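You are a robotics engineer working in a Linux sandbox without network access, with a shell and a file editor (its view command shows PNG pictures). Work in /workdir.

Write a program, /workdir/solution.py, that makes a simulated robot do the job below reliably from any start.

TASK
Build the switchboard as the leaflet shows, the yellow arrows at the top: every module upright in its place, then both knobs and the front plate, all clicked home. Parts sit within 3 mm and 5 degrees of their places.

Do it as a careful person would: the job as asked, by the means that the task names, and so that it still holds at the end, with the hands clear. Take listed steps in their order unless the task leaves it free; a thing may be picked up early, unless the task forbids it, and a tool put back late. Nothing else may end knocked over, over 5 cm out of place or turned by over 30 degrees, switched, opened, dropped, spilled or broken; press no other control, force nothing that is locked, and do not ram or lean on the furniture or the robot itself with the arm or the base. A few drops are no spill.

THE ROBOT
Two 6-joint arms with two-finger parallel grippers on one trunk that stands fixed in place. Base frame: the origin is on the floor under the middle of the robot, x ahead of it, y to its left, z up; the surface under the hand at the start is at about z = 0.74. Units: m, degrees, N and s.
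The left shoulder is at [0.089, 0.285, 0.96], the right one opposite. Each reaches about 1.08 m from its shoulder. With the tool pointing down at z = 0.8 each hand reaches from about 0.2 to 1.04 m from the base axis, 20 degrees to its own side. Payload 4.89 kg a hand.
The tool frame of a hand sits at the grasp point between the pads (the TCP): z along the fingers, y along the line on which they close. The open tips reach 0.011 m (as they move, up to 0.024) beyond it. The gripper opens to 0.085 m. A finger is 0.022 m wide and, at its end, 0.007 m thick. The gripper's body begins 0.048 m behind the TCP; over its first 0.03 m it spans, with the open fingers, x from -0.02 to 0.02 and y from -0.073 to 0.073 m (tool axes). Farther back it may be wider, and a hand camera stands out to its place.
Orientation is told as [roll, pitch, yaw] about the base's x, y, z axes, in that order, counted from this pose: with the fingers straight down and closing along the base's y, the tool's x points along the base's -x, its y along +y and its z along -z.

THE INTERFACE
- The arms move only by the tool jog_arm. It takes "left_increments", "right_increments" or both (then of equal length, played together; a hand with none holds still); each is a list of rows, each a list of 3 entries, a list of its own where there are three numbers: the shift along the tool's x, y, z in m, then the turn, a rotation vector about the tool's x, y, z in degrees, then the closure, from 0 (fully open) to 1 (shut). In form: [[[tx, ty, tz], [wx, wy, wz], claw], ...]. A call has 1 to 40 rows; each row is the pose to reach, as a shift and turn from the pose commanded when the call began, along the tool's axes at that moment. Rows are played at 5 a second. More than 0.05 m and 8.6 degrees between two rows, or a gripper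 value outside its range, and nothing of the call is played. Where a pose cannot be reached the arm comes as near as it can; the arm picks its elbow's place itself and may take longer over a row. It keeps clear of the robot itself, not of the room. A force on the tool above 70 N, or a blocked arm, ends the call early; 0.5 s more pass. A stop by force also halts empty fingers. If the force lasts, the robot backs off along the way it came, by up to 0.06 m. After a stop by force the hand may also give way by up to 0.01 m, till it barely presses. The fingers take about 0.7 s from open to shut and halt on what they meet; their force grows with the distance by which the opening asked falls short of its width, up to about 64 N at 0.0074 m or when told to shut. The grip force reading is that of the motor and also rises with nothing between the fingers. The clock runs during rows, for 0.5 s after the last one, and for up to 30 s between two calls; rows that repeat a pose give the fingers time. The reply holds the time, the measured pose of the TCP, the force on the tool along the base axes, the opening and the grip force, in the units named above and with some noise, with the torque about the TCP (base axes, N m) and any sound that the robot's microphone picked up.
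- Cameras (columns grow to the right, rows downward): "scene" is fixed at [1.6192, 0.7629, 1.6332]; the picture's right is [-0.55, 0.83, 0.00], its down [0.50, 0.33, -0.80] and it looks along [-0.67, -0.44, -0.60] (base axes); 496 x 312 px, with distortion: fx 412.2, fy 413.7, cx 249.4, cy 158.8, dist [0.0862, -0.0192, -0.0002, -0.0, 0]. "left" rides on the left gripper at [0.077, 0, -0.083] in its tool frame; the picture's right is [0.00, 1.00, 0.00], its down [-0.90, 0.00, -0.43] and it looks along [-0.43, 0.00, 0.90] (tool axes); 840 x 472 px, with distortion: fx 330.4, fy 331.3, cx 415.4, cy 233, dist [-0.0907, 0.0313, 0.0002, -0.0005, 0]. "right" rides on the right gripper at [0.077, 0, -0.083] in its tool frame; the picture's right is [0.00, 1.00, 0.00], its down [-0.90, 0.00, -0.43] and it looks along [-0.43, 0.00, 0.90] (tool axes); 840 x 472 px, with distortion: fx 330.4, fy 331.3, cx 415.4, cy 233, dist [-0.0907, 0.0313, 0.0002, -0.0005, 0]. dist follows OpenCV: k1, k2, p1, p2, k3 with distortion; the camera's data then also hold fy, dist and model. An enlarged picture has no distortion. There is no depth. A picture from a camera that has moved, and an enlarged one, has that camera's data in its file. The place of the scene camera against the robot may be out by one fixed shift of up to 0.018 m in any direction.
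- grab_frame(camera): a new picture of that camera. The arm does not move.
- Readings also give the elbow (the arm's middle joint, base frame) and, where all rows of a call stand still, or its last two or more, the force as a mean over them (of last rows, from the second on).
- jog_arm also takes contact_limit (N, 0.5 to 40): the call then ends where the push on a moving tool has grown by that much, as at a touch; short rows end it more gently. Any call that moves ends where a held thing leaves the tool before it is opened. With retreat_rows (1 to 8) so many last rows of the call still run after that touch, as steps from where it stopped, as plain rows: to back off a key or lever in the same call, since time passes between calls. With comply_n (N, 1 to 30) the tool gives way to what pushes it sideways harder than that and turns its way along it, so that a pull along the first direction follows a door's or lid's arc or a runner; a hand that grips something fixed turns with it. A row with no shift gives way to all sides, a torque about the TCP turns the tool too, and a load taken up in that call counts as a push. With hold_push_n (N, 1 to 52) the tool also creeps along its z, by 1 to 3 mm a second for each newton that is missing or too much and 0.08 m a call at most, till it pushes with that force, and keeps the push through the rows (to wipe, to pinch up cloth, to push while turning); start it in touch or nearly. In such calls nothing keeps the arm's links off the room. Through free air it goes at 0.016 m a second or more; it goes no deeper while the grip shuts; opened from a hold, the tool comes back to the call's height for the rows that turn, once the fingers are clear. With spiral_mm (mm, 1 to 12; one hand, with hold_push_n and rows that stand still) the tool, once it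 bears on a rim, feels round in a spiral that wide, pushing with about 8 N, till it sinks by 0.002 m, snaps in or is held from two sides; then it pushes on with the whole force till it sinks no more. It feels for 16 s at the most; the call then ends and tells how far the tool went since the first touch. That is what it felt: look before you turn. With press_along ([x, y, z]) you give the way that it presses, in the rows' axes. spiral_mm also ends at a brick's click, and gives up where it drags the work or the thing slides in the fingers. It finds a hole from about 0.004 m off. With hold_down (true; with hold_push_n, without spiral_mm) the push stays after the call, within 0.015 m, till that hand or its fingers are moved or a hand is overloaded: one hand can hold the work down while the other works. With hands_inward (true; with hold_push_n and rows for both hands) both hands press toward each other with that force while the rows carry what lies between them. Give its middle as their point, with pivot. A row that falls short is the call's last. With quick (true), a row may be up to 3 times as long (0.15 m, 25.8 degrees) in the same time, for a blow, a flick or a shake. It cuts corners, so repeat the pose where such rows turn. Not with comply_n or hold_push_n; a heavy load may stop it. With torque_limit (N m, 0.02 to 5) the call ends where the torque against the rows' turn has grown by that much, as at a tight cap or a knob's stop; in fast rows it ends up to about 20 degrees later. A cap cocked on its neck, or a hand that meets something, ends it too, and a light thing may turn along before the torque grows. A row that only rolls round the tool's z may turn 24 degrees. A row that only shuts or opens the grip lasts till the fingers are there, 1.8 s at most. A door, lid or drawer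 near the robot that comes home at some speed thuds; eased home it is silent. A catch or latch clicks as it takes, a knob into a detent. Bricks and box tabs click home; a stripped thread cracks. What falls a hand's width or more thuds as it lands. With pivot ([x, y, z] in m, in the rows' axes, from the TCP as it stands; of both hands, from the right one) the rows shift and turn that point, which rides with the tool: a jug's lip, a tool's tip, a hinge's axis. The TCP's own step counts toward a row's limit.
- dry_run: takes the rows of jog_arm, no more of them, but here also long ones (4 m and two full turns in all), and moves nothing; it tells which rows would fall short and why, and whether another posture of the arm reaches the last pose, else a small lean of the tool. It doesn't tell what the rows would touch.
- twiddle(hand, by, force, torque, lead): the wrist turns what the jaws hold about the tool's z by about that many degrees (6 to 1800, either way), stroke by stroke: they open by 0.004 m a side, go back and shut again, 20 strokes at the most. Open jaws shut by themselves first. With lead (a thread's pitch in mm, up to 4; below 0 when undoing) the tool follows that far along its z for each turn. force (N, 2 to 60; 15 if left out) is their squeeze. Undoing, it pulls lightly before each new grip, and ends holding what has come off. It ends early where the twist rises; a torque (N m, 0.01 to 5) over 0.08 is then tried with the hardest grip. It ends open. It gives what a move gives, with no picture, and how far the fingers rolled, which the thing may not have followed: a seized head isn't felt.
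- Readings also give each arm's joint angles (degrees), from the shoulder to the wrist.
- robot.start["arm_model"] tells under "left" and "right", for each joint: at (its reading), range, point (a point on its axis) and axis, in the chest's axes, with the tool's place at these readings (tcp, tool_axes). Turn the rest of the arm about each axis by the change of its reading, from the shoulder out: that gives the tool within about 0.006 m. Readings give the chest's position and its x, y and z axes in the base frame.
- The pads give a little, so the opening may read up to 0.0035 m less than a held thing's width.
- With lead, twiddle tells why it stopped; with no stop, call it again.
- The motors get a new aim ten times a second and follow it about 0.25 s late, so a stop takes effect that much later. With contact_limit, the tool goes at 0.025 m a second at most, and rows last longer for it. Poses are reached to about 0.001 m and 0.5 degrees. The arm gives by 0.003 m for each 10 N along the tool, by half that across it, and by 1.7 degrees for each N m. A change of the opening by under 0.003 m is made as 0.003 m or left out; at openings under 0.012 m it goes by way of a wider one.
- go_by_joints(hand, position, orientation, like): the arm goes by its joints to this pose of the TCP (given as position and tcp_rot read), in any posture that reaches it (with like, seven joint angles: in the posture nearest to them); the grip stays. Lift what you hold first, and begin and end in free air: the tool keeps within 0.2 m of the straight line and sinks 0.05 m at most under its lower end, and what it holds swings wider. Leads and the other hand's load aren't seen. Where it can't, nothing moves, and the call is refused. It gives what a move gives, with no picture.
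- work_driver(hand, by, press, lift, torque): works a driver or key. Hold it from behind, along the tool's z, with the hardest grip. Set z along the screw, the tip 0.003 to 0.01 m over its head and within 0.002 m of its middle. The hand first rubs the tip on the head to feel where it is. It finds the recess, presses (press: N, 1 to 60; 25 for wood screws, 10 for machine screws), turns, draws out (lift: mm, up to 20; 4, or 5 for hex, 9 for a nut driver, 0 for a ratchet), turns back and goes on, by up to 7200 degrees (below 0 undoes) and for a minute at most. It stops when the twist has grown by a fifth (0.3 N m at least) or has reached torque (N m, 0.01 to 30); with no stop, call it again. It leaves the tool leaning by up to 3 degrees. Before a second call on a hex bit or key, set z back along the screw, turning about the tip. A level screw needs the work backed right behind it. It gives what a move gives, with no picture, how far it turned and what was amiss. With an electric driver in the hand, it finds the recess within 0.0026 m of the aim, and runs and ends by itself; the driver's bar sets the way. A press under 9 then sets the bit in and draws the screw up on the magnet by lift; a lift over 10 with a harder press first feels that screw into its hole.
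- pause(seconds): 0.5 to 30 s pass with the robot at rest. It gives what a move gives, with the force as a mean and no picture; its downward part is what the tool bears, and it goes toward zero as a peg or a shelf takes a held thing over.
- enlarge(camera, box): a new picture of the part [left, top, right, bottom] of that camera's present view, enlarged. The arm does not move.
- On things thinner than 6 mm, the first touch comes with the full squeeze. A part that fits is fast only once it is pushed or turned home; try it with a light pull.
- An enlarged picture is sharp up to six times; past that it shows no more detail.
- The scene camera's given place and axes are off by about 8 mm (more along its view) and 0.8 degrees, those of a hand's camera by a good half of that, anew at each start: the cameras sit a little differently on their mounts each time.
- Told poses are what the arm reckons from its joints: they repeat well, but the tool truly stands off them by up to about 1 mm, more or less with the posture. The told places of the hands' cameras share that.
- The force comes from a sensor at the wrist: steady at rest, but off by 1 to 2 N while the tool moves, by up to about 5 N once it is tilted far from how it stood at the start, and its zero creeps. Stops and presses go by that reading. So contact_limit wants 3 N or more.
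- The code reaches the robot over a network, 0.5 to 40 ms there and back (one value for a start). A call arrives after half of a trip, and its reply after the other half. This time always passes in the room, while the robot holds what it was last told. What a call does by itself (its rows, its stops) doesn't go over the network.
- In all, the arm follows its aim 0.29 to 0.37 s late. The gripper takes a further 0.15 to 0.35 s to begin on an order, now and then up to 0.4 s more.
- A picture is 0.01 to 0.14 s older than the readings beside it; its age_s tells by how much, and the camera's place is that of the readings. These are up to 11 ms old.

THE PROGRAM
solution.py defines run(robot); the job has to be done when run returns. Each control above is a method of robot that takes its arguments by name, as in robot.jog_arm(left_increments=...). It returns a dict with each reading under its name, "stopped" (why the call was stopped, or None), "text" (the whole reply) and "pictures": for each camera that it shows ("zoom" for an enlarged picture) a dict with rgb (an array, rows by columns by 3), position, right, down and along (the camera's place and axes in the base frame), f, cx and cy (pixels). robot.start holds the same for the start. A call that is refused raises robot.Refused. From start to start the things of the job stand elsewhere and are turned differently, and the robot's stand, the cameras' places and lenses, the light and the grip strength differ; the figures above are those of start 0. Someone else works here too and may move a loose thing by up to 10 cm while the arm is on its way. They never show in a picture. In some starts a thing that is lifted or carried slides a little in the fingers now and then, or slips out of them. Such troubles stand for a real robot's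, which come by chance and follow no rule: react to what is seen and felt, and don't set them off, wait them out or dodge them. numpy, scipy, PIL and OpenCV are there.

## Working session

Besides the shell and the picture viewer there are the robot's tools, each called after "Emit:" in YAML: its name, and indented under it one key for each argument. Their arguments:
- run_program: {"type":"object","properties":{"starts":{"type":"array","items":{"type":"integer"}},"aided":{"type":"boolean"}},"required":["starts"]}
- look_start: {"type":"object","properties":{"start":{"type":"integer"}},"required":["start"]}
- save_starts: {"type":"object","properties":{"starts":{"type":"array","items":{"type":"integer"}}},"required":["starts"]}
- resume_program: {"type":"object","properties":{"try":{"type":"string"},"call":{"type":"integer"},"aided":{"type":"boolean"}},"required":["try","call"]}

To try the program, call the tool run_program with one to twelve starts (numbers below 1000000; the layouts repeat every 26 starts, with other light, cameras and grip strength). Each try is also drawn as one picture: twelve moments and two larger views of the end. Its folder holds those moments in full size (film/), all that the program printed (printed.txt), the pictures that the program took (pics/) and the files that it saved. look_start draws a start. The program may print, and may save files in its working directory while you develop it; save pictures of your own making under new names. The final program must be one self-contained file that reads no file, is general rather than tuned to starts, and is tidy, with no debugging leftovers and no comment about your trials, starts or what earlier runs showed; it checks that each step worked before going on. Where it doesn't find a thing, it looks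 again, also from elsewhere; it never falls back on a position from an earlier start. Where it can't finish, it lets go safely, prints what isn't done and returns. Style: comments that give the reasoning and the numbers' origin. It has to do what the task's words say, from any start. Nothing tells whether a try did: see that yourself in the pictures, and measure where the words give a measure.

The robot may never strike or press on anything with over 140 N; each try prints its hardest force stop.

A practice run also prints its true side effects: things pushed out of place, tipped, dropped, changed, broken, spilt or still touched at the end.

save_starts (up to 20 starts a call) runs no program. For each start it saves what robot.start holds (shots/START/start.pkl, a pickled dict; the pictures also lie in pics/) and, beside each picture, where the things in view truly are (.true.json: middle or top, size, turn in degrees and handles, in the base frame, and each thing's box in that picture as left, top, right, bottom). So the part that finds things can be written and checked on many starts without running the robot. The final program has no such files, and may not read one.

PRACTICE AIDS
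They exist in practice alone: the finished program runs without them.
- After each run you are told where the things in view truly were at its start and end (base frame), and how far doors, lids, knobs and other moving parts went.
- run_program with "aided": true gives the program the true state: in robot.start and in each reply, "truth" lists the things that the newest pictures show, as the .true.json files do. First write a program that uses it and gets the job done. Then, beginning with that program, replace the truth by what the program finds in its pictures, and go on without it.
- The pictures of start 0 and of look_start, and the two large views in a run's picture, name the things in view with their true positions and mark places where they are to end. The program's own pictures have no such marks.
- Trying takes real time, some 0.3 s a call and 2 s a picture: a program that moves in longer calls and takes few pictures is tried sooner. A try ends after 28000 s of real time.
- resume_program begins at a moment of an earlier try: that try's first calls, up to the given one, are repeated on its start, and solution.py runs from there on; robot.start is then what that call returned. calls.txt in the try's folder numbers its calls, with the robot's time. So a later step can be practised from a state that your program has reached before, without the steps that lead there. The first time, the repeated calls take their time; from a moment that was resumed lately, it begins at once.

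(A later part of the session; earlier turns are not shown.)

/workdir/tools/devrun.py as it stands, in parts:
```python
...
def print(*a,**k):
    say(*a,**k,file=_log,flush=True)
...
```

Emit:
run_program:
  starts: [64,65,66,67,68,69,70,71,72,73,74,75]

```text
start 64: the program ran to its end; ended at 911 s after 517 calls; force stops 0; side effects: none; picture: runs/026_start64/film.png
truly, at the start (base frame, m): switchboard box middle [0.874, 0.249, 0.763], turned 179.0 degrees; two-way switch middle [0.561, 0.272, 0.758], turned 169.0 degrees; light switch middle [0.726, 0.302, 0.751], turned 152.0 degrees; light switch middle [0.499, 0.081, 0.751], turned 172.0 degrees; light switch middle [0.741, 0.012, 0.751], turned -83.0 degrees; bell push middle [0.347, 0.057, 0.751], turned -28.0 degrees; two-way switch middle [0.415, 0.15, 0.751], turned 70.0 degrees; fan regulator middle [0.849, 0.067, 0.762], turned 166.0 degrees; light switch middle [0.675, 0.024, 0.758], turned -169.0 degrees; light switch middle [0.53, 0.181, 0.758], turned 156.0 degrees; light dimmer middle [0.756, 0.087, 0.762], turned 68.0 degrees; five-pin insert middle [0.622, 0.138, 0.756], turned 172.0 degrees; power switch middle [0.441, 0.241, 0.758], turned 165.0 degrees; phone charger insert middle [0.862, 0.002, 0.75], turned 82.0 degrees; five-pin insert middle [0.482, -0.074, 0.756], turned -44.0 degrees; white fan knob middle [1.008, 0.289, 0.748], turned 70.0 degrees
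truly, at the end (base frame, m): switchboard box middle [0.88, 0.248, 0.763], turned 179.0 degrees; two-way switch middle [0.935, 0.181, 0.783], turned 179.0 degrees; light switch middle [0.891, 0.248, 0.783], turned 179.0 degrees; light switch middle [0.868, 0.248, 0.783], turned 179.0 degrees; light switch middle [0.868, 0.182, 0.783], turned 179.0 degrees; bell push middle [0.845, 0.182, 0.783], turned 179.0 degrees; two-way switch middle [0.823, 0.182, 0.783], turned 179.0 degrees; fan regulator middle [0.925, 0.247, 0.787], turned 179.0 degrees; light switch middle [0.89, 0.182, 0.783], turned 179.0 degrees; light switch middle [0.913, 0.181, 0.783], turned 179.0 degrees; light dimmer middle [0.835, 0.248, 0.787], turned 179.0 degrees; five-pin insert middle [0.925, 0.313, 0.781], turned 179.0 degrees; power switch middle [0.892, 0.314, 0.783], turned 179.0 degrees; phone charger insert middle [0.869, 0.314, 0.781], turned 180.0 degrees; five-pin insert middle [0.835, 0.314, 0.781], turned 179.0 degrees; white fan knob middle [0.925, 0.247, 0.806], turned 71.0 degrees
Trouble: the fingers didn't close on the light switch
Trouble: stopped in row 2 (left hand): the held thing left the tool; the commanded pose is now the measured one
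The switchboard is built.

start 65: the program ran to its end; ended at 763 s after 429 calls; force stops 0; side effects: none; picture: runs/026_start65/film.png
truly, at the start (base frame, m): switchboard box middle [0.8, 0.051, 0.763], turned 180.0 degrees; two-way switch middle [0.658, 0.214, 0.751], turned -175.0 degrees; light switch middle [0.638, 0.307, 0.751], turned -82.0 degrees; light switch middle [0.583, 0.218, 0.758], turned 177.0 degrees; light switch middle [0.655, 0.028, 0.751], turned -109.0 degrees; bell push middle [0.516, 0.181, 0.751], turned -149.0 degrees; two-way switch middle [0.543, -0.004, 0.758], turned -169.0 degrees; fan regulator middle [0.911, 0.293, 0.762], turned 73.0 degrees; light switch middle [0.515, 0.106, 0.751], turned -73.0 degrees; light switch middle [0.514, 0.279, 0.758], turned 149.0 degrees; light dimmer middle [0.596, 0.149, 0.762], turned 172.0 degrees; five-pin insert middle [0.384, 0.312, 0.756], turned -38.0 degrees; power switch middle [0.398, 0.233, 0.758], turned 154.0 degrees; phone charger insert middle [0.772, 0.205, 0.75], turned -44.0 degrees; five-pin insert middle [0.762, 0.285, 0.756], turned -106.0 degrees; white fan knob middle [1.015, 0.307, 0.748], turned 104.0 degrees
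truly, at the end (base frame, m): switchboard box middle [0.811, 0.047, 0.763], turned -180.0 degrees; two-way switch middle [0.755, -0.019, 0.783], turned -180.0 degrees; light switch middle [0.8, -0.019, 0.783], turned -180.0 degrees; light switch middle [0.822, -0.018, 0.783], turned -180.0 degrees; light switch middle [0.822, 0.048, 0.783], turned -180.0 degrees; bell push middle [0.777, -0.019, 0.783], turned -180.0 degrees; two-way switch middle [0.867, -0.018, 0.783], turned -180.0 degrees; fan regulator middle [0.856, 0.048, 0.787], turned -180.0 degrees; light switch middle [0.799, 0.047, 0.783], turned -180.0 degrees; light switch middle [0.845, -0.018, 0.783], turned -180.0 degrees; light dimmer middle [0.766, 0.047, 0.787], turned -180.0 degrees; five-pin insert middle [0.765, 0.113, 0.781], turned -180.0 degrees; power switch middle [0.822, 0.114, 0.783], turned -180.0 degrees; phone charger insert middle [0.799, 0.113, 0.781], turned -180.0 degrees; five-pin insert middle [0.855, 0.114, 0.781], turned -180.0 degrees; white fan knob middle [0.856, 0.048, 0.806], turned 104.0 degrees
The switchboard is built.

start 66: the program ran to its end; ended at 685 s after 380 calls; force stops 0; side effects: none; picture: runs/026_start66/film.png
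truly, at the start (base frame, m): switchboard box middle [0.86, 0.133, 0.763], turned 169.0 degrees; two-way switch middle [0.544, 0.207, 0.758], turned 154.0 degrees; light switch middle [0.703, 0.285, 0.758], turned -173.0 degrees; light switch middle [0.538, 0.122, 0.751], turned 138.0 degrees; light switch middle [0.671, 0.075, 0.751], turned 145.0 degrees; bell push middle [0.628, 0.18, 0.751], turned -26.0 degrees; two-way switch middle [0.414, 0.058, 0.758], turned -155.0 degrees; fan regulator middle [0.892, 0.306, 0.762], turned 176.0 degrees; light switch middle [0.614, 0.053, 0.758], turned 179.0 degrees; light switch middle [0.643, 0.296, 0.758], turned 153.0 degrees; light dimmer middle [0.315, 0.278, 0.762], turned 30.0 degrees; five-pin insert middle [0.502, -0.014, 0.756], turned 107.0 degrees; power switch middle [0.453, 0.207, 0.758], turned 176.0 degrees; phone charger insert middle [0.406, 0.283, 0.75], turned -139.0 degrees; five-pin insert middle [0.599, -0.027, 0.756], turned -65.0 degrees; white fan knob middle [0.964, 0.344, 0.748], turned 174.0 degrees
truly, at the end (base frame, m): switchboard box middle [0.868, 0.132, 0.763], turned 169.0 degrees; two-way switch middle [0.801, 0.077, 0.783], turned 169.0 degrees; light switch middle [0.889, 0.06, 0.783], turned 169.0 degrees; light switch middle [0.857, 0.134, 0.783], turned 169.0 degrees; light switch middle [0.88, 0.13, 0.783], turned 169.0 degrees; bell push middle [0.823, 0.073, 0.783], turned 169.0 degrees; two-way switch middle [0.911, 0.056, 0.783], turned 169.0 degrees; fan regulator middle [0.913, 0.123, 0.787], turned 169.0 degrees; light switch middle [0.867, 0.065, 0.783], turned 169.0 degrees; light switch middle [0.845, 0.069, 0.783], turned 169.0 degrees; light dimmer middle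 [0.824, 0.14, 0.787], turned 169.0 degrees; five-pin insert middle [0.837, 0.205, 0.781], turned 169.0 degrees; power switch middle [0.892, 0.194, 0.783], turned 169.0 degrees; phone charger insert middle [0.87, 0.199, 0.781], turned 169.0 degrees; five-pin insert middle [0.925, 0.188, 0.781], turned 169.0 degrees; white fan knob middle [0.913, 0.123, 0.806], turned 159.0 degrees
The switchboard is built.

start 67: the program ran to its end; ended at 735 s after 437 calls; force stops 0; side effects: none; picture: runs/026_start67/film.png
truly, at the start (base frame, m): switchboard box middle [0.861, 0.139, 0.763], turned 96.0 degrees; two-way switch middle [0.58, 0.264, 0.758], turned -176.0 degrees; light switch middle [0.616, 0.174, 0.758], turned 158.0 degrees; light switch middle [0.522, 0.115, 0.751], turned 152.0 degrees; light switch middle [0.668, 0.041, 0.751], turned 93.0 degrees; bell push middle [0.298, 0.218, 0.751], turned 24.0 degrees; two-way switch middle [0.514, 0.037, 0.758], turned 170.0 degrees; fan regulator middle [0.31, 0.32, 0.762], turned 101.0 degrees; light switch middle [0.602, 0.074, 0.758], turned 135.0 degrees; light switch middle [0.536, 0.186, 0.758], turned 172.0 degrees; light dimmer middle [0.778, -0.027, 0.762], turned -57.0 degrees; five-pin insert middle [0.439, 0.321, 0.756], turned 157.0 degrees; power switch middle [0.446, 0.225, 0.751], turned -149.0 degrees; phone charger insert middle [0.861, 0.314, 0.75], turned -88.0 degrees; five-pin insert middle [0.323, 0.104, 0.756], turned 145.0 degrees; white fan knob middle [0.938, 0.276, 0.748], turned -57.0 degrees
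truly, at the end (base frame, m): switchboard box middle [0.838, 0.151, 0.763], turned 97.0 degrees; two-way switch middle [0.766, 0.199, 0.783], turned 97.0 degrees; light switch middle [0.771, 0.154, 0.783], turned 97.0 degrees; light switch middle [0.839, 0.14, 0.783], turned 97.0 degrees; light switch middle [0.836, 0.162, 0.783], turned 97.0 degrees; bell push middle [0.768, 0.177, 0.783], turned 97.0 degrees; two-way switch middle [0.778, 0.087, 0.783], turned 96.0 degrees; fan regulator middle [0.843, 0.106, 0.787], turned 97.0 degrees; light switch middle [0.776, 0.11, 0.783], turned 96.0 degrees; light switch middle [0.773, 0.132, 0.783], turned 97.0 degrees; light dimmer middle [0.832, 0.196, 0.787], turned 97.0 degrees; five-pin insert middle [0.908, 0.114, 0.781], turned 97.0 degrees; power switch middle [0.904, 0.147, 0.783], turned 97.0 degrees; phone charger insert middle [0.902, 0.17, 0.781], turned 97.0 degrees; five-pin insert middle [0.898, 0.203, 0.781], turned 97.0 degrees; white fan knob middle [0.843, 0.106, 0.806], turned -47.0 degrees
The switchboard is built.

start 68: the program ran to its end; ended at 841 s after 469 calls; force stops 0; side effects: none; picture: runs/026_start68/film.png
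truly, at the start (base frame, m): switchboard box middle [0.833, 0.211, 0.763], turned 180.0 degrees; two-way switch middle [0.6, 0.374, 0.758], turned 142.0 degrees; light switch middle [0.667, 0.356, 0.751], turned -95.0 degrees; light switch middle [0.56, 0.207, 0.758], turned 169.0 degrees; light switch middle [0.759, 0.059, 0.751], turned -142.0 degrees; bell push middle [0.347, 0.305, 0.751], turned 10.0 degrees; two-way switch middle [0.442, 0.087, 0.758], turned 178.0 degrees; fan regulator middle [0.798, 0.377, 0.762], turned -41.0 degrees; light switch middle [0.618, 0.039, 0.751], turned 173.0 degrees; light switch middle [0.532, 0.295, 0.751], turned 158.0 degrees; light dimmer middle [0.452, 0.012, 0.762], turned -119.0 degrees; five-pin insert middle [0.668, 0.248, 0.756], turned -162.0 degrees; power switch middle [0.437, 0.32, 0.758], turned 146.0 degrees; phone charger insert middle [0.935, 0.053, 0.75], turned 1.0 degrees; five-pin insert middle [0.543, 0.085, 0.756], turned 82.0 degrees; white fan knob middle [0.902, 0.381, 0.748], turned -62.0 degrees
truly, at the end (base frame, m): switchboard box middle [0.837, 0.211, 0.763], turned 179.0 degrees; two-way switch middle [0.78, 0.146, 0.783], turned 179.0 degrees; light switch middle [0.826, 0.211, 0.783], turned 179.0 degrees; light switch middle [0.87, 0.145, 0.783], turned 180.0 degrees; light switch middle [0.848, 0.211, 0.783], turned 179.0 degrees; bell push middle [0.803, 0.146, 0.783], turned 179.0 degrees; two-way switch middle [0.893, 0.145, 0.783], turned 179.0 degrees; fan regulator middle [0.882, 0.211, 0.787], turned 179.0 degrees; light switch middle [0.825, 0.145, 0.783], turned 179.0 degrees; light switch middle [0.848, 0.145, 0.783], turned 180.0 degrees; light dimmer middle [0.792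, 0.212, 0.787], turned 179.0 degrees; five-pin insert middle [0.883, 0.277, 0.781], turned 179.0 degrees; power switch middle [0.849, 0.277, 0.783], turned 179.0 degrees; phone charger insert middle [0.826, 0.277, 0.781], turned 179.0 degrees; five-pin insert middle [0.793, 0.278, 0.781], turned 179.0 degrees; white fan knob middle [0.882, 0.211, 0.806], turned -68.0 degrees
Trouble: the fingers didn't close on the black knob
The switchboard is built.

start 69: the program ran to its end; ended at 736 s after 425 calls; force stops 0; side effects: none; picture: runs/026_start69/film.png
truly, at the start (base frame, m): switchboard box middle [0.872, 0.323, 0.763], turned 47.0 degrees; two-way switch middle [0.624, 0.165, 0.758], turned -139.0 degrees; light switch middle [0.609, 0.317, 0.758], turned -156.0 degrees; light switch middle [0.619, 0.08, 0.758], turned -107.0 degrees; light switch middle [0.773, 0.193, 0.758], turned -137.0 degrees; bell push middle [0.707, 0.28, 0.751], turned -121.0 degrees; two-way switch middle [0.521, 0.0, 0.751], turned 25.0 degrees; fan regulator middle [0.738, 0.453, 0.762], turned 143.0 degrees; light switch middle [0.733, 0.08, 0.758], turned -144.0 degrees; light switch middle [0.573, 0.237, 0.758], turned -136.0 degrees; light dimmer middle [0.628, 0.389, 0.762], turned 124.0 degrees; five-pin insert middle [0.416, 0.142, 0.756], turned -76.0 degrees; power switch middle [0.541, 0.117, 0.758], turned -109.0 degrees; phone charger insert middle [0.707, 0.179, 0.75], turned 13.0 degrees; five-pin insert middle [0.7, -0.035, 0.756], turned -153.0 degrees; white fan knob middle [0.823, 0.556, 0.748], turned -163.0 degrees
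truly, at the end (base frame, m): switchboard box middle [0.87, 0.266, 0.763], turned 46.0 degrees; two-way switch middle [0.783, 0.27, 0.783], turned 46.0 degrees; light switch middle [0.878, 0.274, 0.783], turned 46.0 degrees; light switch middle [0.814, 0.303, 0.783], turned 46.0 degrees; light switch middle [0.83, 0.319, 0.783], turned 46.0 degrees; bell push middle [0.845, 0.336, 0.783], turned 46.0 degrees; two-way switch middle [0.861, 0.352, 0.783], turned 46.0 degrees; fan regulator middle [0.839, 0.233, 0.787], turned 46.0 degrees; light switch middle [0.862, 0.258, 0.783], turned 46.0 degrees; light switch middle [0.799, 0.287, 0.783], turned 47.0 degrees; light dimmer middle [0.901, 0.298, 0.787], turned 46.0 degrees; five-pin insert middle [0.949, 0.253, 0.781], turned 47.0 degrees; power switch middle [0.91, 0.212, 0.783], turned 46.0 degrees; phone charger insert middle [0.925, 0.228, 0.781], turned 46.0 degrees; five-pin insert middle [0.887, 0.188, 0.781], turned 46.0 degrees; white fan knob middle [0.839, 0.233, 0.806], turned -180.0 degrees
Trouble: the box isn't where it was
The switchboard is built.

start 70: the program ran to its end; ended at 712 s after 411 calls; force stops 0; side effects: none; picture: runs/026_start70/film.png
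truly, at the start (base frame, m): switchboard box middle [0.841, 0.164, 0.763], turned -162.0 degrees; two-way switch middle [0.67, 0.256, 0.751], turned 172.0 degrees; light switch middle [0.616, 0.31, 0.758], turned 168.0 degrees; light switch middle [0.607, 0.238, 0.758], turned 169.0 degrees; light switch middle [0.66, 0.082, 0.751], turned -120.0 degrees; bell push middle [0.518, 0.049, 0.751], turned 148.0 degrees; two-way switch middle [0.398, 0.215, 0.751], turned 53.0 degrees; fan regulator middle [0.52, -0.029, 0.762], turned -124.0 degrees; light switch middle [0.565, 0.162, 0.758], turned 167.0 degrees; light switch middle [0.564, 0.303, 0.758], turned 161.0 degrees; light dimmer middle [0.67, 0.173, 0.762], turned -92.0 degrees; five-pin insert middle [0.446, 0.357, 0.756], turned -98.0 degrees; power switch middle [0.467, 0.273, 0.758], turned -160.0 degrees; phone charger insert middle [0.395, 0.03, 0.75], turned -172.0 degrees; five-pin insert middle [0.315, 0.236, 0.756], turned -45.0 degrees; white fan knob middle [0.891, 0.324, 0.748], turned -62.0 degrees
truly, at the end (base frame, m): switchboard box middle [0.853, 0.162, 0.763], turned -162.0 degrees; two-way switch middle [0.82, 0.082, 0.783], turned -162.0 degrees; light switch middle [0.863, 0.096, 0.783], turned -162.0 degrees; light switch middle [0.906, 0.11, 0.783], turned -162.0 degrees; light switch middle [0.843, 0.159, 0.783], turned -162.0 degrees; bell push middle [0.842, 0.089, 0.783], turned -161.0 degrees; two-way switch middle [0.927, 0.117, 0.783], turned -162.0 degrees; fan regulator middle [0.896, 0.176, 0.787], turned -162.0 degrees; light switch middle [0.885, 0.103, 0.783], turned -162.0 degrees; light switch middle [0.864, 0.166, 0.783], turned -162.0 degrees; light dimmer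 middle [0.811, 0.148, 0.787], turned -162.0 degrees; five-pin insert middle [0.79, 0.211, 0.781], turned -162.0 degrees; power switch middle [0.843, 0.228, 0.783], turned -162.0 degrees; phone charger insert middle [0.822, 0.221, 0.781], turned -162.0 degrees; five-pin insert middle [0.875, 0.239, 0.781], turned -162.0 degrees; white fan knob middle [0.896, 0.176, 0.806], turned -73.0 degrees
The switchboard is built.

start 71: the program ran to its end; ended at 729 s after 405 calls; force stops 0; side effects: none; picture: runs/026_start71/film.png
truly, at the start (base frame, m): switchboard box middle [0.845, 0.045, 0.763], turned -85.0 degrees; two-way switch middle [0.546, 0.219, 0.751], turned 132.0 degrees; light switch middle [0.618, 0.223, 0.758], turned 149.0 degrees; light switch middle [0.488, 0.133, 0.758], turned -167.0 degrees; light switch middle [0.633, 0.059, 0.758], turned -174.0 degrees; bell push middle [0.304, 0.214, 0.751], turned 22.0 degrees; two-way switch middle [0.429, 0.228, 0.758], turned -175.0 degrees; fan regulator middle [0.441, 0.32, 0.762], turned -140.0 degrees; light switch middle [0.549, 0.064, 0.758], turned 137.0 degrees; light switch middle [0.629, 0.318, 0.758], turned 161.0 degrees; light dimmer middle [0.438, -0.018, 0.762], turned 81.0 degrees; five-pin insert middle [0.81, 0.321, 0.756], turned -123.0 degrees; power switch middle [0.48, 0.232, 0.758], turned 175.0 degrees; phone charger insert middle [0.618, 0.125, 0.75], turned 154.0 degrees; five-pin insert middle [0.439, 0.058, 0.756], turned -128.0 degrees; white fan knob middle [0.885, 0.248, 0.748], turned 51.0 degrees
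truly, at the end (base frame, m): switchboard box middle [0.816, 0.062, 0.763], turned -85.0 degrees; two-way switch middle [0.887, 0.012, 0.783], turned -85.0 degrees; light switch middle [0.817, 0.051, 0.783], turned -85.0 degrees; light switch middle [0.879, 0.101, 0.783], turned -85.0 degrees; light switch middle [0.881, 0.079, 0.783], turned -85.0 degrees; bell push middle [0.885, 0.034, 0.783], turned -85.0 degrees; two-way switch middle [0.877, 0.124, 0.783], turned -85.0 degrees; fan regulator middle [0.812, 0.107, 0.787], turned -85.0 degrees; light switch middle [0.815, 0.073, 0.783], turned -85.0 degrees; light switch middle [0.883, 0.056, 0.783], turned -85.0 degrees; light dimmer middle [0.82, 0.017, 0.787], turned -85.0 degrees; five-pin insert middle [0.755, 0.011, 0.781], turned -85.0 degrees; power switch middle [0.75, 0.067, 0.783], turned -85.0 degrees; phone charger insert middle [0.752, 0.045, 0.781], turned -85.0 degrees; five-pin insert middle [0.747, 0.101, 0.781], turned -85.0 degrees; white fan knob middle [0.812, 0.107, 0.806], turned 58.0 degrees
The switchboard is built.

start 72: the program ran to its end; ended at 1086 s after 450 calls; force stops 0; side effects: none; picture: runs/026_start72/film.png
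truly, at the start (base frame, m): switchboard box middle [0.843, 0.093, 0.763], turned 77.0 degrees; two-way switch middle [0.547, 0.215, 0.758], turned 150.0 degrees; light switch middle [0.64, 0.256, 0.758], turned -168.0 degrees; light switch middle [0.533, 0.086, 0.758], turned -156.0 degrees; light switch middle [0.673, 0.053, 0.758], turned 180.0 degrees; bell push middle [0.7, 0.318, 0.751], turned -57.0 degrees; two-way switch middle [0.391, 0.159, 0.758], turned 169.0 degrees; fan regulator middle [0.799, 0.328, 0.762], turned 19.0 degrees; light switch middle [0.6, -0.044, 0.758], turned 165.0 degrees; light switch middle [0.536, 0.281, 0.751], turned -88.0 degrees; light dimmer middle [0.901, 0.25, 0.762], turned -60.0 degrees; five-pin insert middle [0.327, 0.247, 0.756], turned -82.0 degrees; power switch middle [0.489, 0.196, 0.758], turned 173.0 degrees; phone charger insert middle [0.44, 0.053, 0.75], turned -1.0 degrees; five-pin insert middle [0.66, 0.187, 0.756], turned -70.0 degrees; white fan knob middle [1.001, 0.342, 0.748], turned -16.0 degrees
truly, at the end (base frame, m): switchboard box middle [0.816, 0.107, 0.763], turned 77.0 degrees; two-way switch middle [0.739, 0.067, 0.783], turned 77.0 degrees; light switch middle [0.754, 0.133, 0.783], turned 77.0 degrees; light switch middle [0.749, 0.111, 0.783], turned 77.0 degrees; light switch middle [0.744, 0.089, 0.783], turned 77.0 degrees; bell push middle [0.759, 0.155, 0.783], turned 77.0 degrees; two-way switch middle [0.764, 0.177, 0.783], turned 77.0 degrees; fan regulator middle [0.806, 0.063, 0.787], turned 77.0 degrees; light switch middle [0.813, 0.096, 0.783], turned 77.0 degrees; light switch middle [0.818, 0.118, 0.783], turned 77.0 degrees; light dimmer middle [0.826, 0.151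, 0.787], turned 77.0 degrees; five-pin insert middle [0.87, 0.049, 0.781], turned 77.0 degrees; power switch middle [0.877, 0.093, 0.761], turned 169.0 degrees; phone charger insert middle [0.44, 0.053, 0.75], turned -1.0 degrees; five-pin insert middle [0.66, 0.187, 0.756], turned -70.0 degrees; white fan knob middle [1.001, 0.342, 0.748], turned -16.0 degrees
Trouble: stopped in row 15 (left hand): the held thing left the tool; the commanded pose is now the measured one
Trouble: no way to take the power switch
Trouble: no way to take the power switch
Trouble: no way to take the power switch
Trouble: stopped in row 2 (left hand): the held thing left the tool; the commanded pose is now the measured one
Trouble: no way to take the power switch
Trouble: no way to take the power switch
Trouble: no way to take the power switch
Trouble: no way to take the power switch
Trouble: no way to take the power switch
Trouble: no way to take the power switch
Trouble: no way to take the power switch
Not done (too many tries): power switch, charger, five-pin insert, white knob, black knob, front plate

start 73: the program ran to its end; ended at 707 s after 404 calls; force stops 0; side effects: none; picture: runs/026_start73/film.png
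truly, at the start (base frame, m): switchboard box middle [0.886, 0.282, 0.763], turned -137.0 degrees; two-way switch middle [0.814, 0.124, 0.758], turned -129.0 degrees; light switch middle [0.689, 0.249, 0.751], turned 124.0 degrees; light switch middle [0.635, 0.069, 0.751], turned 45.0 degrees; light switch middle [0.88, 0.046, 0.758], turned -158.0 degrees; bell push middle [0.62, 0.208, 0.751], turned 172.0 degrees; two-way switch middle [0.562, -0.025, 0.751], turned 11.0 degrees; fan regulator middle [0.727, 0.188, 0.762], turned 12.0 degrees; light switch middle [0.807, 0.038, 0.758], turned -119.0 degrees; light switch middle [0.657, 0.114, 0.758], turned -129.0 degrees; light dimmer middle [0.952, 0.114, 0.762], turned -6.0 degrees; five-pin insert middle [0.759, 0.093, 0.756], turned 143.0 degrees; power switch middle [0.545, 0.108, 0.758], turned -150.0 degrees; phone charger insert middle [0.727, 0.347, 0.75], turned 60.0 degrees; five-pin insert middle [0.484, 0.068, 0.756], turned -77.0 degrees; white fan knob middle [0.893, 0.491, 0.748], turned -127.0 degrees
truly, at the end (base frame, m): switchboard box middle [0.9, 0.283, 0.763], turned -137.0 degrees; two-way switch middle [0.987, 0.273, 0.783], turned -137.0 degrees; light switch middle [0.892, 0.275, 0.783], turned -137.0 degrees; light switch middle [0.909, 0.291, 0.783], turned -137.0 degrees; light switch middle [0.954, 0.242, 0.783], turned -137.0 degrees; bell push middle [0.921, 0.212, 0.783], turned -137.0 degrees; two-way switch middle [0.904, 0.196, 0.783], turned -137.0 degrees; fan regulator middle [0.933, 0.314, 0.787], turned -137.0 degrees; light switch middle [0.937, 0.227, 0.783], turned -137.0 degrees; light switch middle [0.97, 0.258, 0.783], turned -137.0 degrees; light dimmer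 middle [0.867, 0.252, 0.787], turned -137.0 degrees; five-pin insert middle [0.823, 0.301, 0.781], turned -137.0 degrees; power switch middle [0.864, 0.339, 0.783], turned -137.0 degrees; phone charger insert middle [0.847, 0.324, 0.781], turned -137.0 degrees; five-pin insert middle [0.888, 0.362, 0.781], turned -137.0 degrees; white fan knob middle [0.933, 0.314, 0.806], turned -120.0 degrees
Trouble: stopped in row 2 (left hand): the held thing left the tool; the commanded pose is now the measured one
The switchboard is built.

start 74: the program ran to its end; ended at 749 s after 402 calls; force stops 0; side effects: none; picture: runs/026_start74/film.png
truly, at the start (base frame, m): switchboard box middle [0.852, 0.049, 0.763], turned -80.0 degrees; two-way switch middle [0.678, 0.164, 0.758], turned 173.0 degrees; light switch middle [0.584, 0.247, 0.758], turned 157.0 degrees; light switch middle [0.571, 0.145, 0.751], turned -37.0 degrees; light switch middle [0.673, 0.058, 0.751], turned -46.0 degrees; bell push middle [0.324, 0.312, 0.751], turned 120.0 degrees; two-way switch middle [0.459, 0.089, 0.758], turned -178.0 degrees; fan regulator middle [0.536, -0.07, 0.762], turned 144.0 degrees; light switch middle [0.587, 0.071, 0.758], turned 144.0 degrees; light switch middle [0.491, 0.333, 0.758], turned -174.0 degrees; light dimmer middle [0.579, 0.318, 0.762], turned 102.0 degrees; five-pin insert middle [0.619, -0.034, 0.756], turned -61.0 degrees; power switch middle [0.424, 0.267, 0.758], turned -168.0 degrees; phone charger insert middle [0.761, 0.295, 0.75], turned -71.0 degrees; five-pin insert middle [0.33, 0.176, 0.756], turned -112.0 degrees; white fan knob middle [1.0, 0.304, 0.748], turned -168.0 degrees
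truly, at the end (base frame, m): switchboard box middle [0.825, 0.064, 0.763], turned -80.0 degrees; two-way switch middle [0.899, 0.021, 0.783], turned -80.0 degrees; light switch middle [0.887, 0.087, 0.783], turned -80.0 degrees; light switch middle [0.826, 0.053, 0.783], turned -80.0 degrees; light switch middle [0.823, 0.076, 0.783], turned -80.0 degrees; bell push middle [0.895, 0.043, 0.783], turned -80.0 degrees; two-way switch middle [0.88, 0.131, 0.783], turned -80.0 degrees; fan regulator middle [0.817, 0.109, 0.787], turned -80.0 degrees; light switch middle [0.884, 0.109, 0.783], turned -80.0 degrees; light switch middle [0.891, 0.065, 0.783], turned -80.0 degrees; light dimmer middle [0.832, 0.02, 0.787], turned -80.0 degrees; five-pin insert middle [0.752, 0.097, 0.781], turned -80.0 degrees; power switch middle [0.758, 0.064, 0.783], turned -80.0 degrees; phone charger insert middle [0.762, 0.042, 0.781], turned -80.0 degrees; five-pin insert middle [0.767, 0.009, 0.781], turned -80.0 degrees; white fan knob middle [0.817, 0.109, 0.806], turned 174.0 degrees
Trouble: stopped in row 2 (left hand): the held thing left the tool; the commanded pose is now the measured one
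The switchboard is built.

start 75: the program ran to its end; ended at 712 s after 400 calls; force stops 0; side effects: none; picture: runs/026_start75/film.png
truly, at the start (base frame, m): switchboard box middle [0.831, 0.123, 0.763], turned -97.0 degrees; two-way switch middle [0.571, 0.229, 0.751], turned 16.0 degrees; light switch middle [0.645, 0.317, 0.758], turned -161.0 degrees; light switch middle [0.504, 0.129, 0.758], turned -158.0 degrees; light switch middle [0.586, 0.118, 0.758], turned 152.0 degrees; bell push middle [0.284, 0.293, 0.751], turned -149.0 degrees; two-way switch middle [0.505, 0.022, 0.751], turned 44.0 degrees; fan regulator middle [0.655, 0.139, 0.762], turned -34.0 degrees; light switch middle [0.673, 0.062, 0.758], turned 148.0 degrees; light switch middle [0.495, 0.277, 0.758], turned -169.0 degrees; light dimmer middle [0.755, 0.316, 0.762], turned 60.0 degrees; five-pin insert middle [0.845, 0.294, 0.756], turned -143.0 degrees; power switch middle [0.409, 0.221, 0.751], turned -104.0 degrees; phone charger insert middle [0.644, 0.214, 0.75], turned 17.0 degrees; five-pin insert middle [0.609, -0.036, 0.756], turned -171.0 degrees; white fan knob middle [0.93, 0.334, 0.748], turned 89.0 degrees
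truly, at the end (base frame, m): switchboard box middle [0.845, 0.121, 0.763], turned -97.0 degrees; two-way switch middle [0.917, 0.169, 0.783], turned -97.0 degrees; light switch middle [0.843, 0.11, 0.783], turned -97.0 degrees; light switch middle [0.914, 0.147, 0.783], turned -97.0 degrees; light switch middle [0.911, 0.124, 0.783], turned -97.0 degrees; bell push middle [0.906, 0.08, 0.783], turned -97.0 degrees; two-way switch middle [0.903, 0.057, 0.783], turned -97.0 degrees; fan regulator middle [0.85, 0.166, 0.787], turned -97.0 degrees; light switch middle [0.909, 0.102, 0.783], turned -97.0 degrees; light switch middle [0.846, 0.132, 0.783], turned -97.0 degrees; light dimmer middle [0.839, 0.077, 0.787], turned -97.0 degrees; five-pin insert middle [0.774, 0.085, 0.781], turned -97.0 degrees; power switch middle [0.78, 0.14, 0.783], turned -97.0 degrees; phone charger insert middle [0.778, 0.118, 0.781], turned -97.0 degrees; five-pin insert middle [0.784, 0.174, 0.781], turned -97.0 degrees; white fan knob middle [0.85, 0.166, 0.806], turned 83.0 degrees
The switchboard is built.
```

View /workdir/runs/026_start72/film.png

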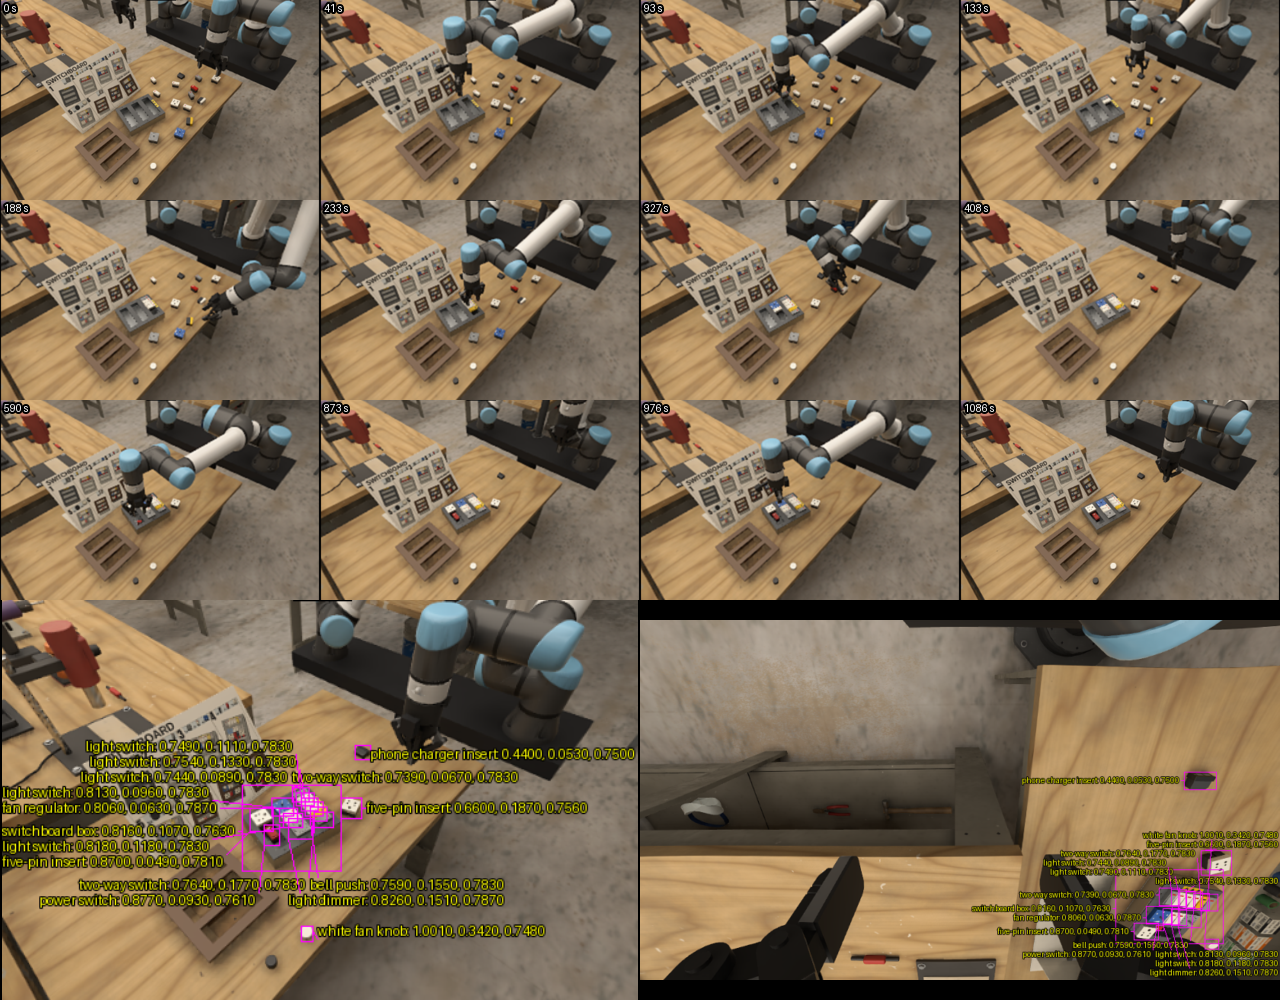

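```bash
cd /workdir && cp solution.py final_026.py && cp -r src src_026; ls runs/026_start72 runs/026_start72/pics | head -60; ls runs/026_start72/pics | wc -l; sed -n 225,300p runs/026_start72/calls.txt | cut -c1-170; cat tools/devrun.py; cat tools/pics.py; ls tools
```

```text
runs/026_start72:
calls.txt
film
film.png
pics
printed.txt
solution.py

runs/026_start72/pics:
000_left.json
000_left.png
000_right.json
000_right.png
000_scene.json
000_scene.png
006_zoom.json
006_zoom.png
008_zoom.json
008_zoom.png
011_zoom.json
011_zoom.png
013_zoom.json
013_zoom.png
015_zoom.json
015_zoom.png
018_zoom.json
018_zoom.png
020_zoom.json
020_zoom.png
023_zoom.json
023_zoom.png
025_zoom.json
025_zoom.png
028_zoom.json
028_zoom.png
030_zoom.json
030_zoom.png
033_zoom.json
033_zoom.png
041_zoom.json
041_zoom.png
048_zoom.json
048_zoom.png
060_zoom.json
060_zoom.png
067_zoom.json
067_zoom.png
079_zoom.json
079_zoom.png
087_zoom.json
087_zoom.png
097_zoom.json
097_zoom.png
104_zoom.json
104_zoom.png
115_zoom.json
115_zoom.png
122_zoom.json
122_zoom.png
128_zoom.json
270
225 425.1 s jog_arm
226 428.1 s jog_arm
227 429.6 s jog_arm
228 432.0 s jog_arm
229 434.2 s jog_arm
230 435.4 s jog_arm
231 436.5 s jog_arm
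232 439.9 s jog_arm
233 439.9 s enlarge
234 442.0 s jog_arm
235 444.5 s jog_arm
236 446.1 s jog_arm
237 447.2 s jog_arm
238 450.6 s jog_arm
239 451.4 s jog_arm
240 452.4 s jog_arm
241 454.3 s jog_arm
242 454.3 s enlarge
243 456.0 s jog_arm
244 456.0 s enlarge
245 457.8 s jog_arm
246 457.8 s enlarge
247 460.1 s jog_arm
248 460.1 s enlarge
249 463.1 s jog_arm
250 463.1 s enlarge
251 466.0 s jog_arm
252 466.1 s enlarge
253 488.6 s jog_arm
254 488.6 s enlarge
255 496.2 s jog_arm
256 497.3 s jog_arm
257 499.4 s jog_arm
258 499.4 s enlarge
259 501.2 s jog_arm
260 501.2 s enlarge
261 503.3 s jog_arm
262 503.3 s enlarge
263 506.3 s jog_arm
264 506.3 s enlarge
265 510.7 s jog_arm
266 510.7 s enlarge
267 515.4 s jog_arm
268 515.4 s enlarge
269 539.7 s jog_arm
270 539.7 s enlarge
271 547.2 s jog_arm
272 548.3 s jog_arm
273 553.6 s jog_arm
274 553.6 s enlarge
275 555.0 s jog_arm
276 555.0 s enlarge
277 556.9 s jog_arm
278 556.9 s enlarge
279 559.1 s jog_arm
280 559.1 s enlarge
281 562.6 s jog_arm
282 562.6 s enlarge
283 564.8 s jog_arm
284 564.8 s enlarge
285 589.7 s jog_arm
286 589.7 s enlarge
287 598.5 s jog_arm
288 599.6 s jog_arm
289 603.3 s jog_arm
290 603.3 s enlarge
291 605.0 s jog_arm
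292 605.0 s enlarge
293 607.1 s jog_arm
294 607.1 s enlarge
295 612.6 s jog_arm
296 612.6 s enlarge
297 617.8 s jog_arm
298 617.8 s enlarge
299 620.5 s jog_arm
300 620.5 s enlarge


import pickle, base64, time, traceback
np.set_printoptions(precision=4,suppress=True,linewidth=200)
def draw(view,things,name):
    im=view.rgb.copy()
    for shape,T in things:
        P=apply(T,shape.rim); s=view.clear(P,things)
        for u,v in view.project(P[s]): cv2.circle(im,(int(round(u*16)),int(round(v*16))),16,(0,255,0),-1,cv2.LINE_AA,4)
    cv2.imwrite(name,im[...,::-1])
def freeze(J,name):
    w=J.world; P=lambda ps:[(p.kind,p.T,p.astray) for p in ps]
    pickle.dump(dict(bench=w.bench,top=np.packbits(w.top),bare=np.packbits(w.bare),box=w.box,stand=w.stand,leaflet=w.leaflet,loose=P(w.loose),fitted=P(w.fitted),to_do=P(J.to_do),
        mount=J.hand.mount,wood=J.hand.wood,held=P([J.hand.held]) if J.hand.held else None,opening=J.arm.opening,reach=vars(J.hand.reach)),open(name,'wb'))
def thaw(robot,S):
    Reach.__init__=lambda s,start: vars(s).update(S['reach'])
    J=Job(robot); w=J.world; P=lambda ps:[Part(*p) for p in ps]
    w.bench,w.box,w.stand,w.leaflet=S['bench'],S['box'],S['stand'],S['leaflet']
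    w.top=np.unpackbits(S['top'])[:w.top.size].reshape(w.top.shape)>0
    w.bare=np.unpackbits(S.get('bare',S['top']))[:w.top.size].reshape(w.top.shape)>0
    steps=leaflet_steps(); n=len(S['fitted']); m=len(S['to_do'])
    w.loose,w.fitted,J.to_do=P(S['loose']),steps[:n],steps[len(steps)-m:]
    J.hand.mount,J.hand.wood,J.arm.opening=S['mount'],S['wood'],S['opening']
    J.hand.held=P(S['held'])[0] if S['held'] else None
    J.is_set_up=True
    return J
_log=open('log.txt','w')
say=print
def print(*a,**k):
    say(*a,**k,file=_log,flush=True)
class Logged:
    def __init__(s,r,n=0): s.r=r; s.start=r.start; s.Refused=r.Refused; s.n=n
    def enlarge(s,**k):
        s.n+=1; print(f'  #{s.n} look'); a=s.r.enlarge(**k); Logged.truth=a.get('truth'); return a
    def jog_arm(s,**k):
        s.n+=1; a=s.r.jog_arm(**k); rows=k.get('left_increments') or []
        t=[l[:160] for l in a['text'].split('\n') if not l.startswith(('left','right','chest','time'))]
        print(f'  #{s.n}',a['time_s'],len(rows),np.round(rows[-1][0],4) if rows else '',{x:y for x,y in k.items() if 'incre' not in x and x!='press_along'} or '',a['left_position'],a['left_tcp_rot'],'F',a['left_contact_force'],a['left_wrist_torque'],a['left_finger_gap'],a['left_grip_force'],*t)
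        return a
_persist=Job.persist
def persist(J,action,*a):
    if J.is_set_up: freeze(J,f's{17-len(J.to_do)}_{J.robot.n}.pkl')
    return _persist(J,action,*a)
Job.persist=persist
_build=Job.build
def build(J):
    try: _build(J)
    except Trouble: raise
    except Exception:
        print(traceback.format_exc()); raise
Job.build=build
_run=run
def run(robot):
    try: _run(Logged(robot))
    except Exception:
        print(traceback.format_exc()); raise
_recover=Job.recover
def recover(J,thorough):
    if J.is_set_up: freeze(J,f'r_{J.robot.n}.pkl')
    _recover(J,thorough)
Job.recover=recover
_astray=World.find_astray
def find_astray(W,kind,views,spot):
    try:
        tr=getattr(Logged,'truth',None) or []
        if isinstance(tr,dict): tr=tr.get('things',[])
        for t in tr:
            if kind.split()[0] in t['name'] and norm(np.array(t['centre'])-spot)<0.2: print('true',t['name'],t['centre'],t['yaw'],t['tilt'])
    except Exception as e: print('truth?',e)
    _astray(W,kind,views,spot)
World.find_astray=find_astray
"""python3 tools/pics.py run_folder cols scale n n n ...  -> view/a.png   (n = call numbers of log.txt)"""
import sys,cv2,glob,json,re,pickle; from vis import *
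import functools
@functools.lru_cache(None)
def index(run):
    d=f'/workdir/runs/{run}'; files=sorted(glob.glob(d+'/pics/*_zoom.png'),key=lambda f:int(f.split('/')[-1].split('_')[0])); out={}; k=0; last=None
    for l in open(d+'/log.txt'):
        if not l.startswith('  #'): continue
        w=l.split(); n=int(w[0][1:])
        if w[1]=='look':
            if k<len(files): out[n]=(files[k],last)
            k+=1
        else:
            m=re.search(r'\[([^\]]*)\] \[([^\]]*)\] F \[[^\]]*\] \[[^\]]*\] (\S+)',l)
            last=(pose(eval(m[1]),turn('xyz',eval(m[2]))@DOWN),float(m[3]))
    return out
def state(run,call):
    fs=[(int(f.split('_')[-1][:-4]),f) for f in glob.glob(f'/workdir/runs/{run}/[sr]*_*.pkl')]
    S=pickle.load(open(max([f for f in fs if f[0]<=call] or [min(fs)])[1],'rb'))
    w=World(); P=lambda ps:[Part(*p) for p in ps]
    w.bench,w.box,w.stand,w.leaflet=S['bench'],S['box'],S['stand'],S['leaflet']
    w.top=np.unpackbits(S['top'])[:w.top.size].reshape(w.top.shape)>0
    w.bare=np.unpackbits(S.get('bare',S['top']))[:w.top.size].reshape(w.top.shape)>0
    w.loose,w.fitted=P(S['loose']),P(S['fitted'])
    return w,S
def getview(run,n,S):
    f,(T,gap)=index(run)[n]; p=json.load(open(f[:-3]+'json')); p['rgb']=cv2.imread(f)[...,::-1].copy()
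    return View(p,S['mount'],S['wood'],T,gap)
if __name__=='__main__':
  d,cols,sc=sys.argv[1],int(sys.argv[2]),float(sys.argv[3])
  ims=[]
  for a in sys.argv[4:]:
    dd,n=(a.split(':') if ':' in a else (d,a)); d=dd
    im=cv2.imread(index(dd)[int(n)][0])[...,::-1].copy()
    cv2.putText(im,dd[4:]+':'+n,(8,28),0,0.9,(255,0,255),2); ims.append(im)
  sheet(ims,cols,'/workdir/view/a.png',sc)
a1.py
a2.py
a3.py
a4.py
a5.py
a6.py
a7.py
a8.py
a9.py
b1.py
b2.py
b3.py
b4.py
b5.py
b6.py
build.sh
c1.py
c10.py
c2.py
c3.py
c4.py
c5.py
c6.py
c7.py
c7_plate.py
c8.py
c9.py
cal1.py
dev.py
devrun.py
drops.py
e1.py
e2.py
e3.py
e4.py
e5.py
e6.py
e7.py
e8.py
geo.py
kin.py
leaf.py
lg.sh
lib0.py
m1.py
m2.py
m3.py
m4.py
m5.py
mem.py
mock.py
pics.py
reg.py
res.py
res2.py
rs.py
sheet.py
shw.py
state.py
sub.py
summ.py
t1.py
t2.py
t3.py
t4.py
t5.py
t6.py
vis.py
```

```bash
cd /workdir && python3 - <<'E'
import glob,cv2,numpy as np
calls=[l.split() for l in open('runs/026_start72/calls.txt') if l[0].isdigit()]
looks=[int(c[0]) for c in calls if c[3]=='enlarge']
files=sorted(glob.glob('runs/026_start72/pics/*_zoom.png'),key=lambda f:int(f.split('/')[-1].split('_')[0]))
print(len(looks),len(files))
m=dict(zip(looks,files))
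print([ (n) for n in looks if n>235])
def sheet(ns,out,cols=4,sc=0.45):
    ims=[]
    for n in ns:
        im=cv2.imread(m[n]); im=cv2.resize(im,(480,271)); cv2.putText(im,str(n),(5,22),0,0.7,(255,0,255),2); ims.append(im)
    while len(ims)%cols: ims.append(ims[0]*0)
    cv2.imwrite(out,np.vstack([np.hstack(ims[i:i+cols]) for i in range(0,len(ims),cols)]))
L=[n for n in looks if n>240]
sheet([244,248,250,254,270,286]+[n for n in L if 300<n][::5][:10],'view/a.png')
E
sed -n 300,452p runs/026_start72/calls.txt | awk '{printf "%s:%s:%s ", $1,$2,substr($4,1,1)}'
```

```text
132 132
[242, 244, 246, 248, 250, 252, 254, 258, 260, 262, 264, 266, 268, 270, 274, 276, 278, 280, 282, 284, 286, 290, 292, 294, 296, 298, 300, 302, 304, 306, 308, 310, 312, 314, 316, 325, 327, 329, 331, 333, 335, 337, 341, 343, 345, 347, 349, 351, 353, 357, 359, 361, 363, 365, 367, 369, 373, 375, 377, 379, 381, 383, 385, 387, 389, 391, 393, 395, 397, 399, 403, 405, 407, 409, 411, 413, 415, 419, 421, 423, 425, 427, 429, 431, 435, 437, 439, 441, 443, 445, 447]
300:620.5:e 301:641.5:j 302:641.5:e 303:645.1:j 304:645.1:e 305:647.2:j 306:647.2:e 307:649.0:j 308:649.1:e 309:651.7:j 310:651.8:e 311:653.6:j 312:653.6:e 313:656.9:j 314:656.9:e 315:666.7:j 316:666.7:e 317:674.3:j 318:675.5:j 319:678.0:j 320:679.5:j 321:680.4:j 322:681.2:j 323:682.3:j 324:687.2:j 325:687.2:e 326:688.6:j 327:688.6:e 328:690.6:j 329:690.6:e 330:692.7:j 331:692.7:e 332:696.6:j 333:696.6:e 334:698.9:j 335:698.9:e 336:719.0:j 337:719.0:e 338:728.7:j 339:729.8:j 340:738.1:j 341:738.1:e 342:739.8:j 343:739.8:e 344:741.7:j 345:741.7:e 346:744.6:j 347:744.6:e 348:746.7:j 349:746.7:e 350:749.6:j 351:749.6:e 352:776.8:j 353:776.8:e 354:786.2:j 355:787.2:j 356:793.9:j 357:794.0:e 358:795.4:j 359:795.5:e 360:797.4:j 361:797.4:e 362:799.8:j 363:799.8:e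 364:802.7:j 365:802.7:e 366:804.6:j 367:804.6:e 368:825.5:j 369:825.5:e 370:835.0:j 371:836.0:j 372:840.5:j 373:840.5:e 374:842.2:j 375:842.2:e 376:844.0:j 377:844.1:e 378:846.2:j 379:846.2:e 380:850.1:j 381:850.1:e 382:852.4:j 383:852.4:e 384:873.0:j 385:873.0:e 386:875.9:j 387:875.9:e 388:878.2:j 389:878.2:e 390:880.0:j 391:880.0:e 392:882.7:j 393:882.7:e 394:884.6:j 395:884.6:e 396:887.9:j 397:887.9:e 398:905.2:j 399:905.2:e 400:914.5:j 401:915.5:j 402:920.0:j 403:920.0:e 404:921.5:j 405:921.5:e 406:923.4:j 407:923.4:e 408:929.2:j 409:929.2:e 410:934.5:j 411:934.5:e 412:937.4:j 413:937.4:e 414:966.6:j 415:966.6:e 416:976.1:j 417:977.1:j 418:983.8:j 419:983.8:e 420:985.3:j 421:985.3:e 422:987.0:j 423:987.0:e 424:989.1:j 425:989.1:e 426:992.0:j 427:992.0:e 428:994.9:j 429:994.9:e 430:1015.6:j 431:1015.6:e 432:1024.6:j 433:1025.6:j 434:1030.1:j 435:1030.1:e 436:1031.8:j 437:1031.8:e 438:1034.2:j 439:1034.2:e 440:1036.5:j 441:1036.5:e 442:1039.4:j 443:1039.4:e 444:1041.7:j 445:1041.7:e 446:1072.8:j 447:1072.8:e 448:1082.1:j 449:1083.1:j 450:1086.0:j 
```

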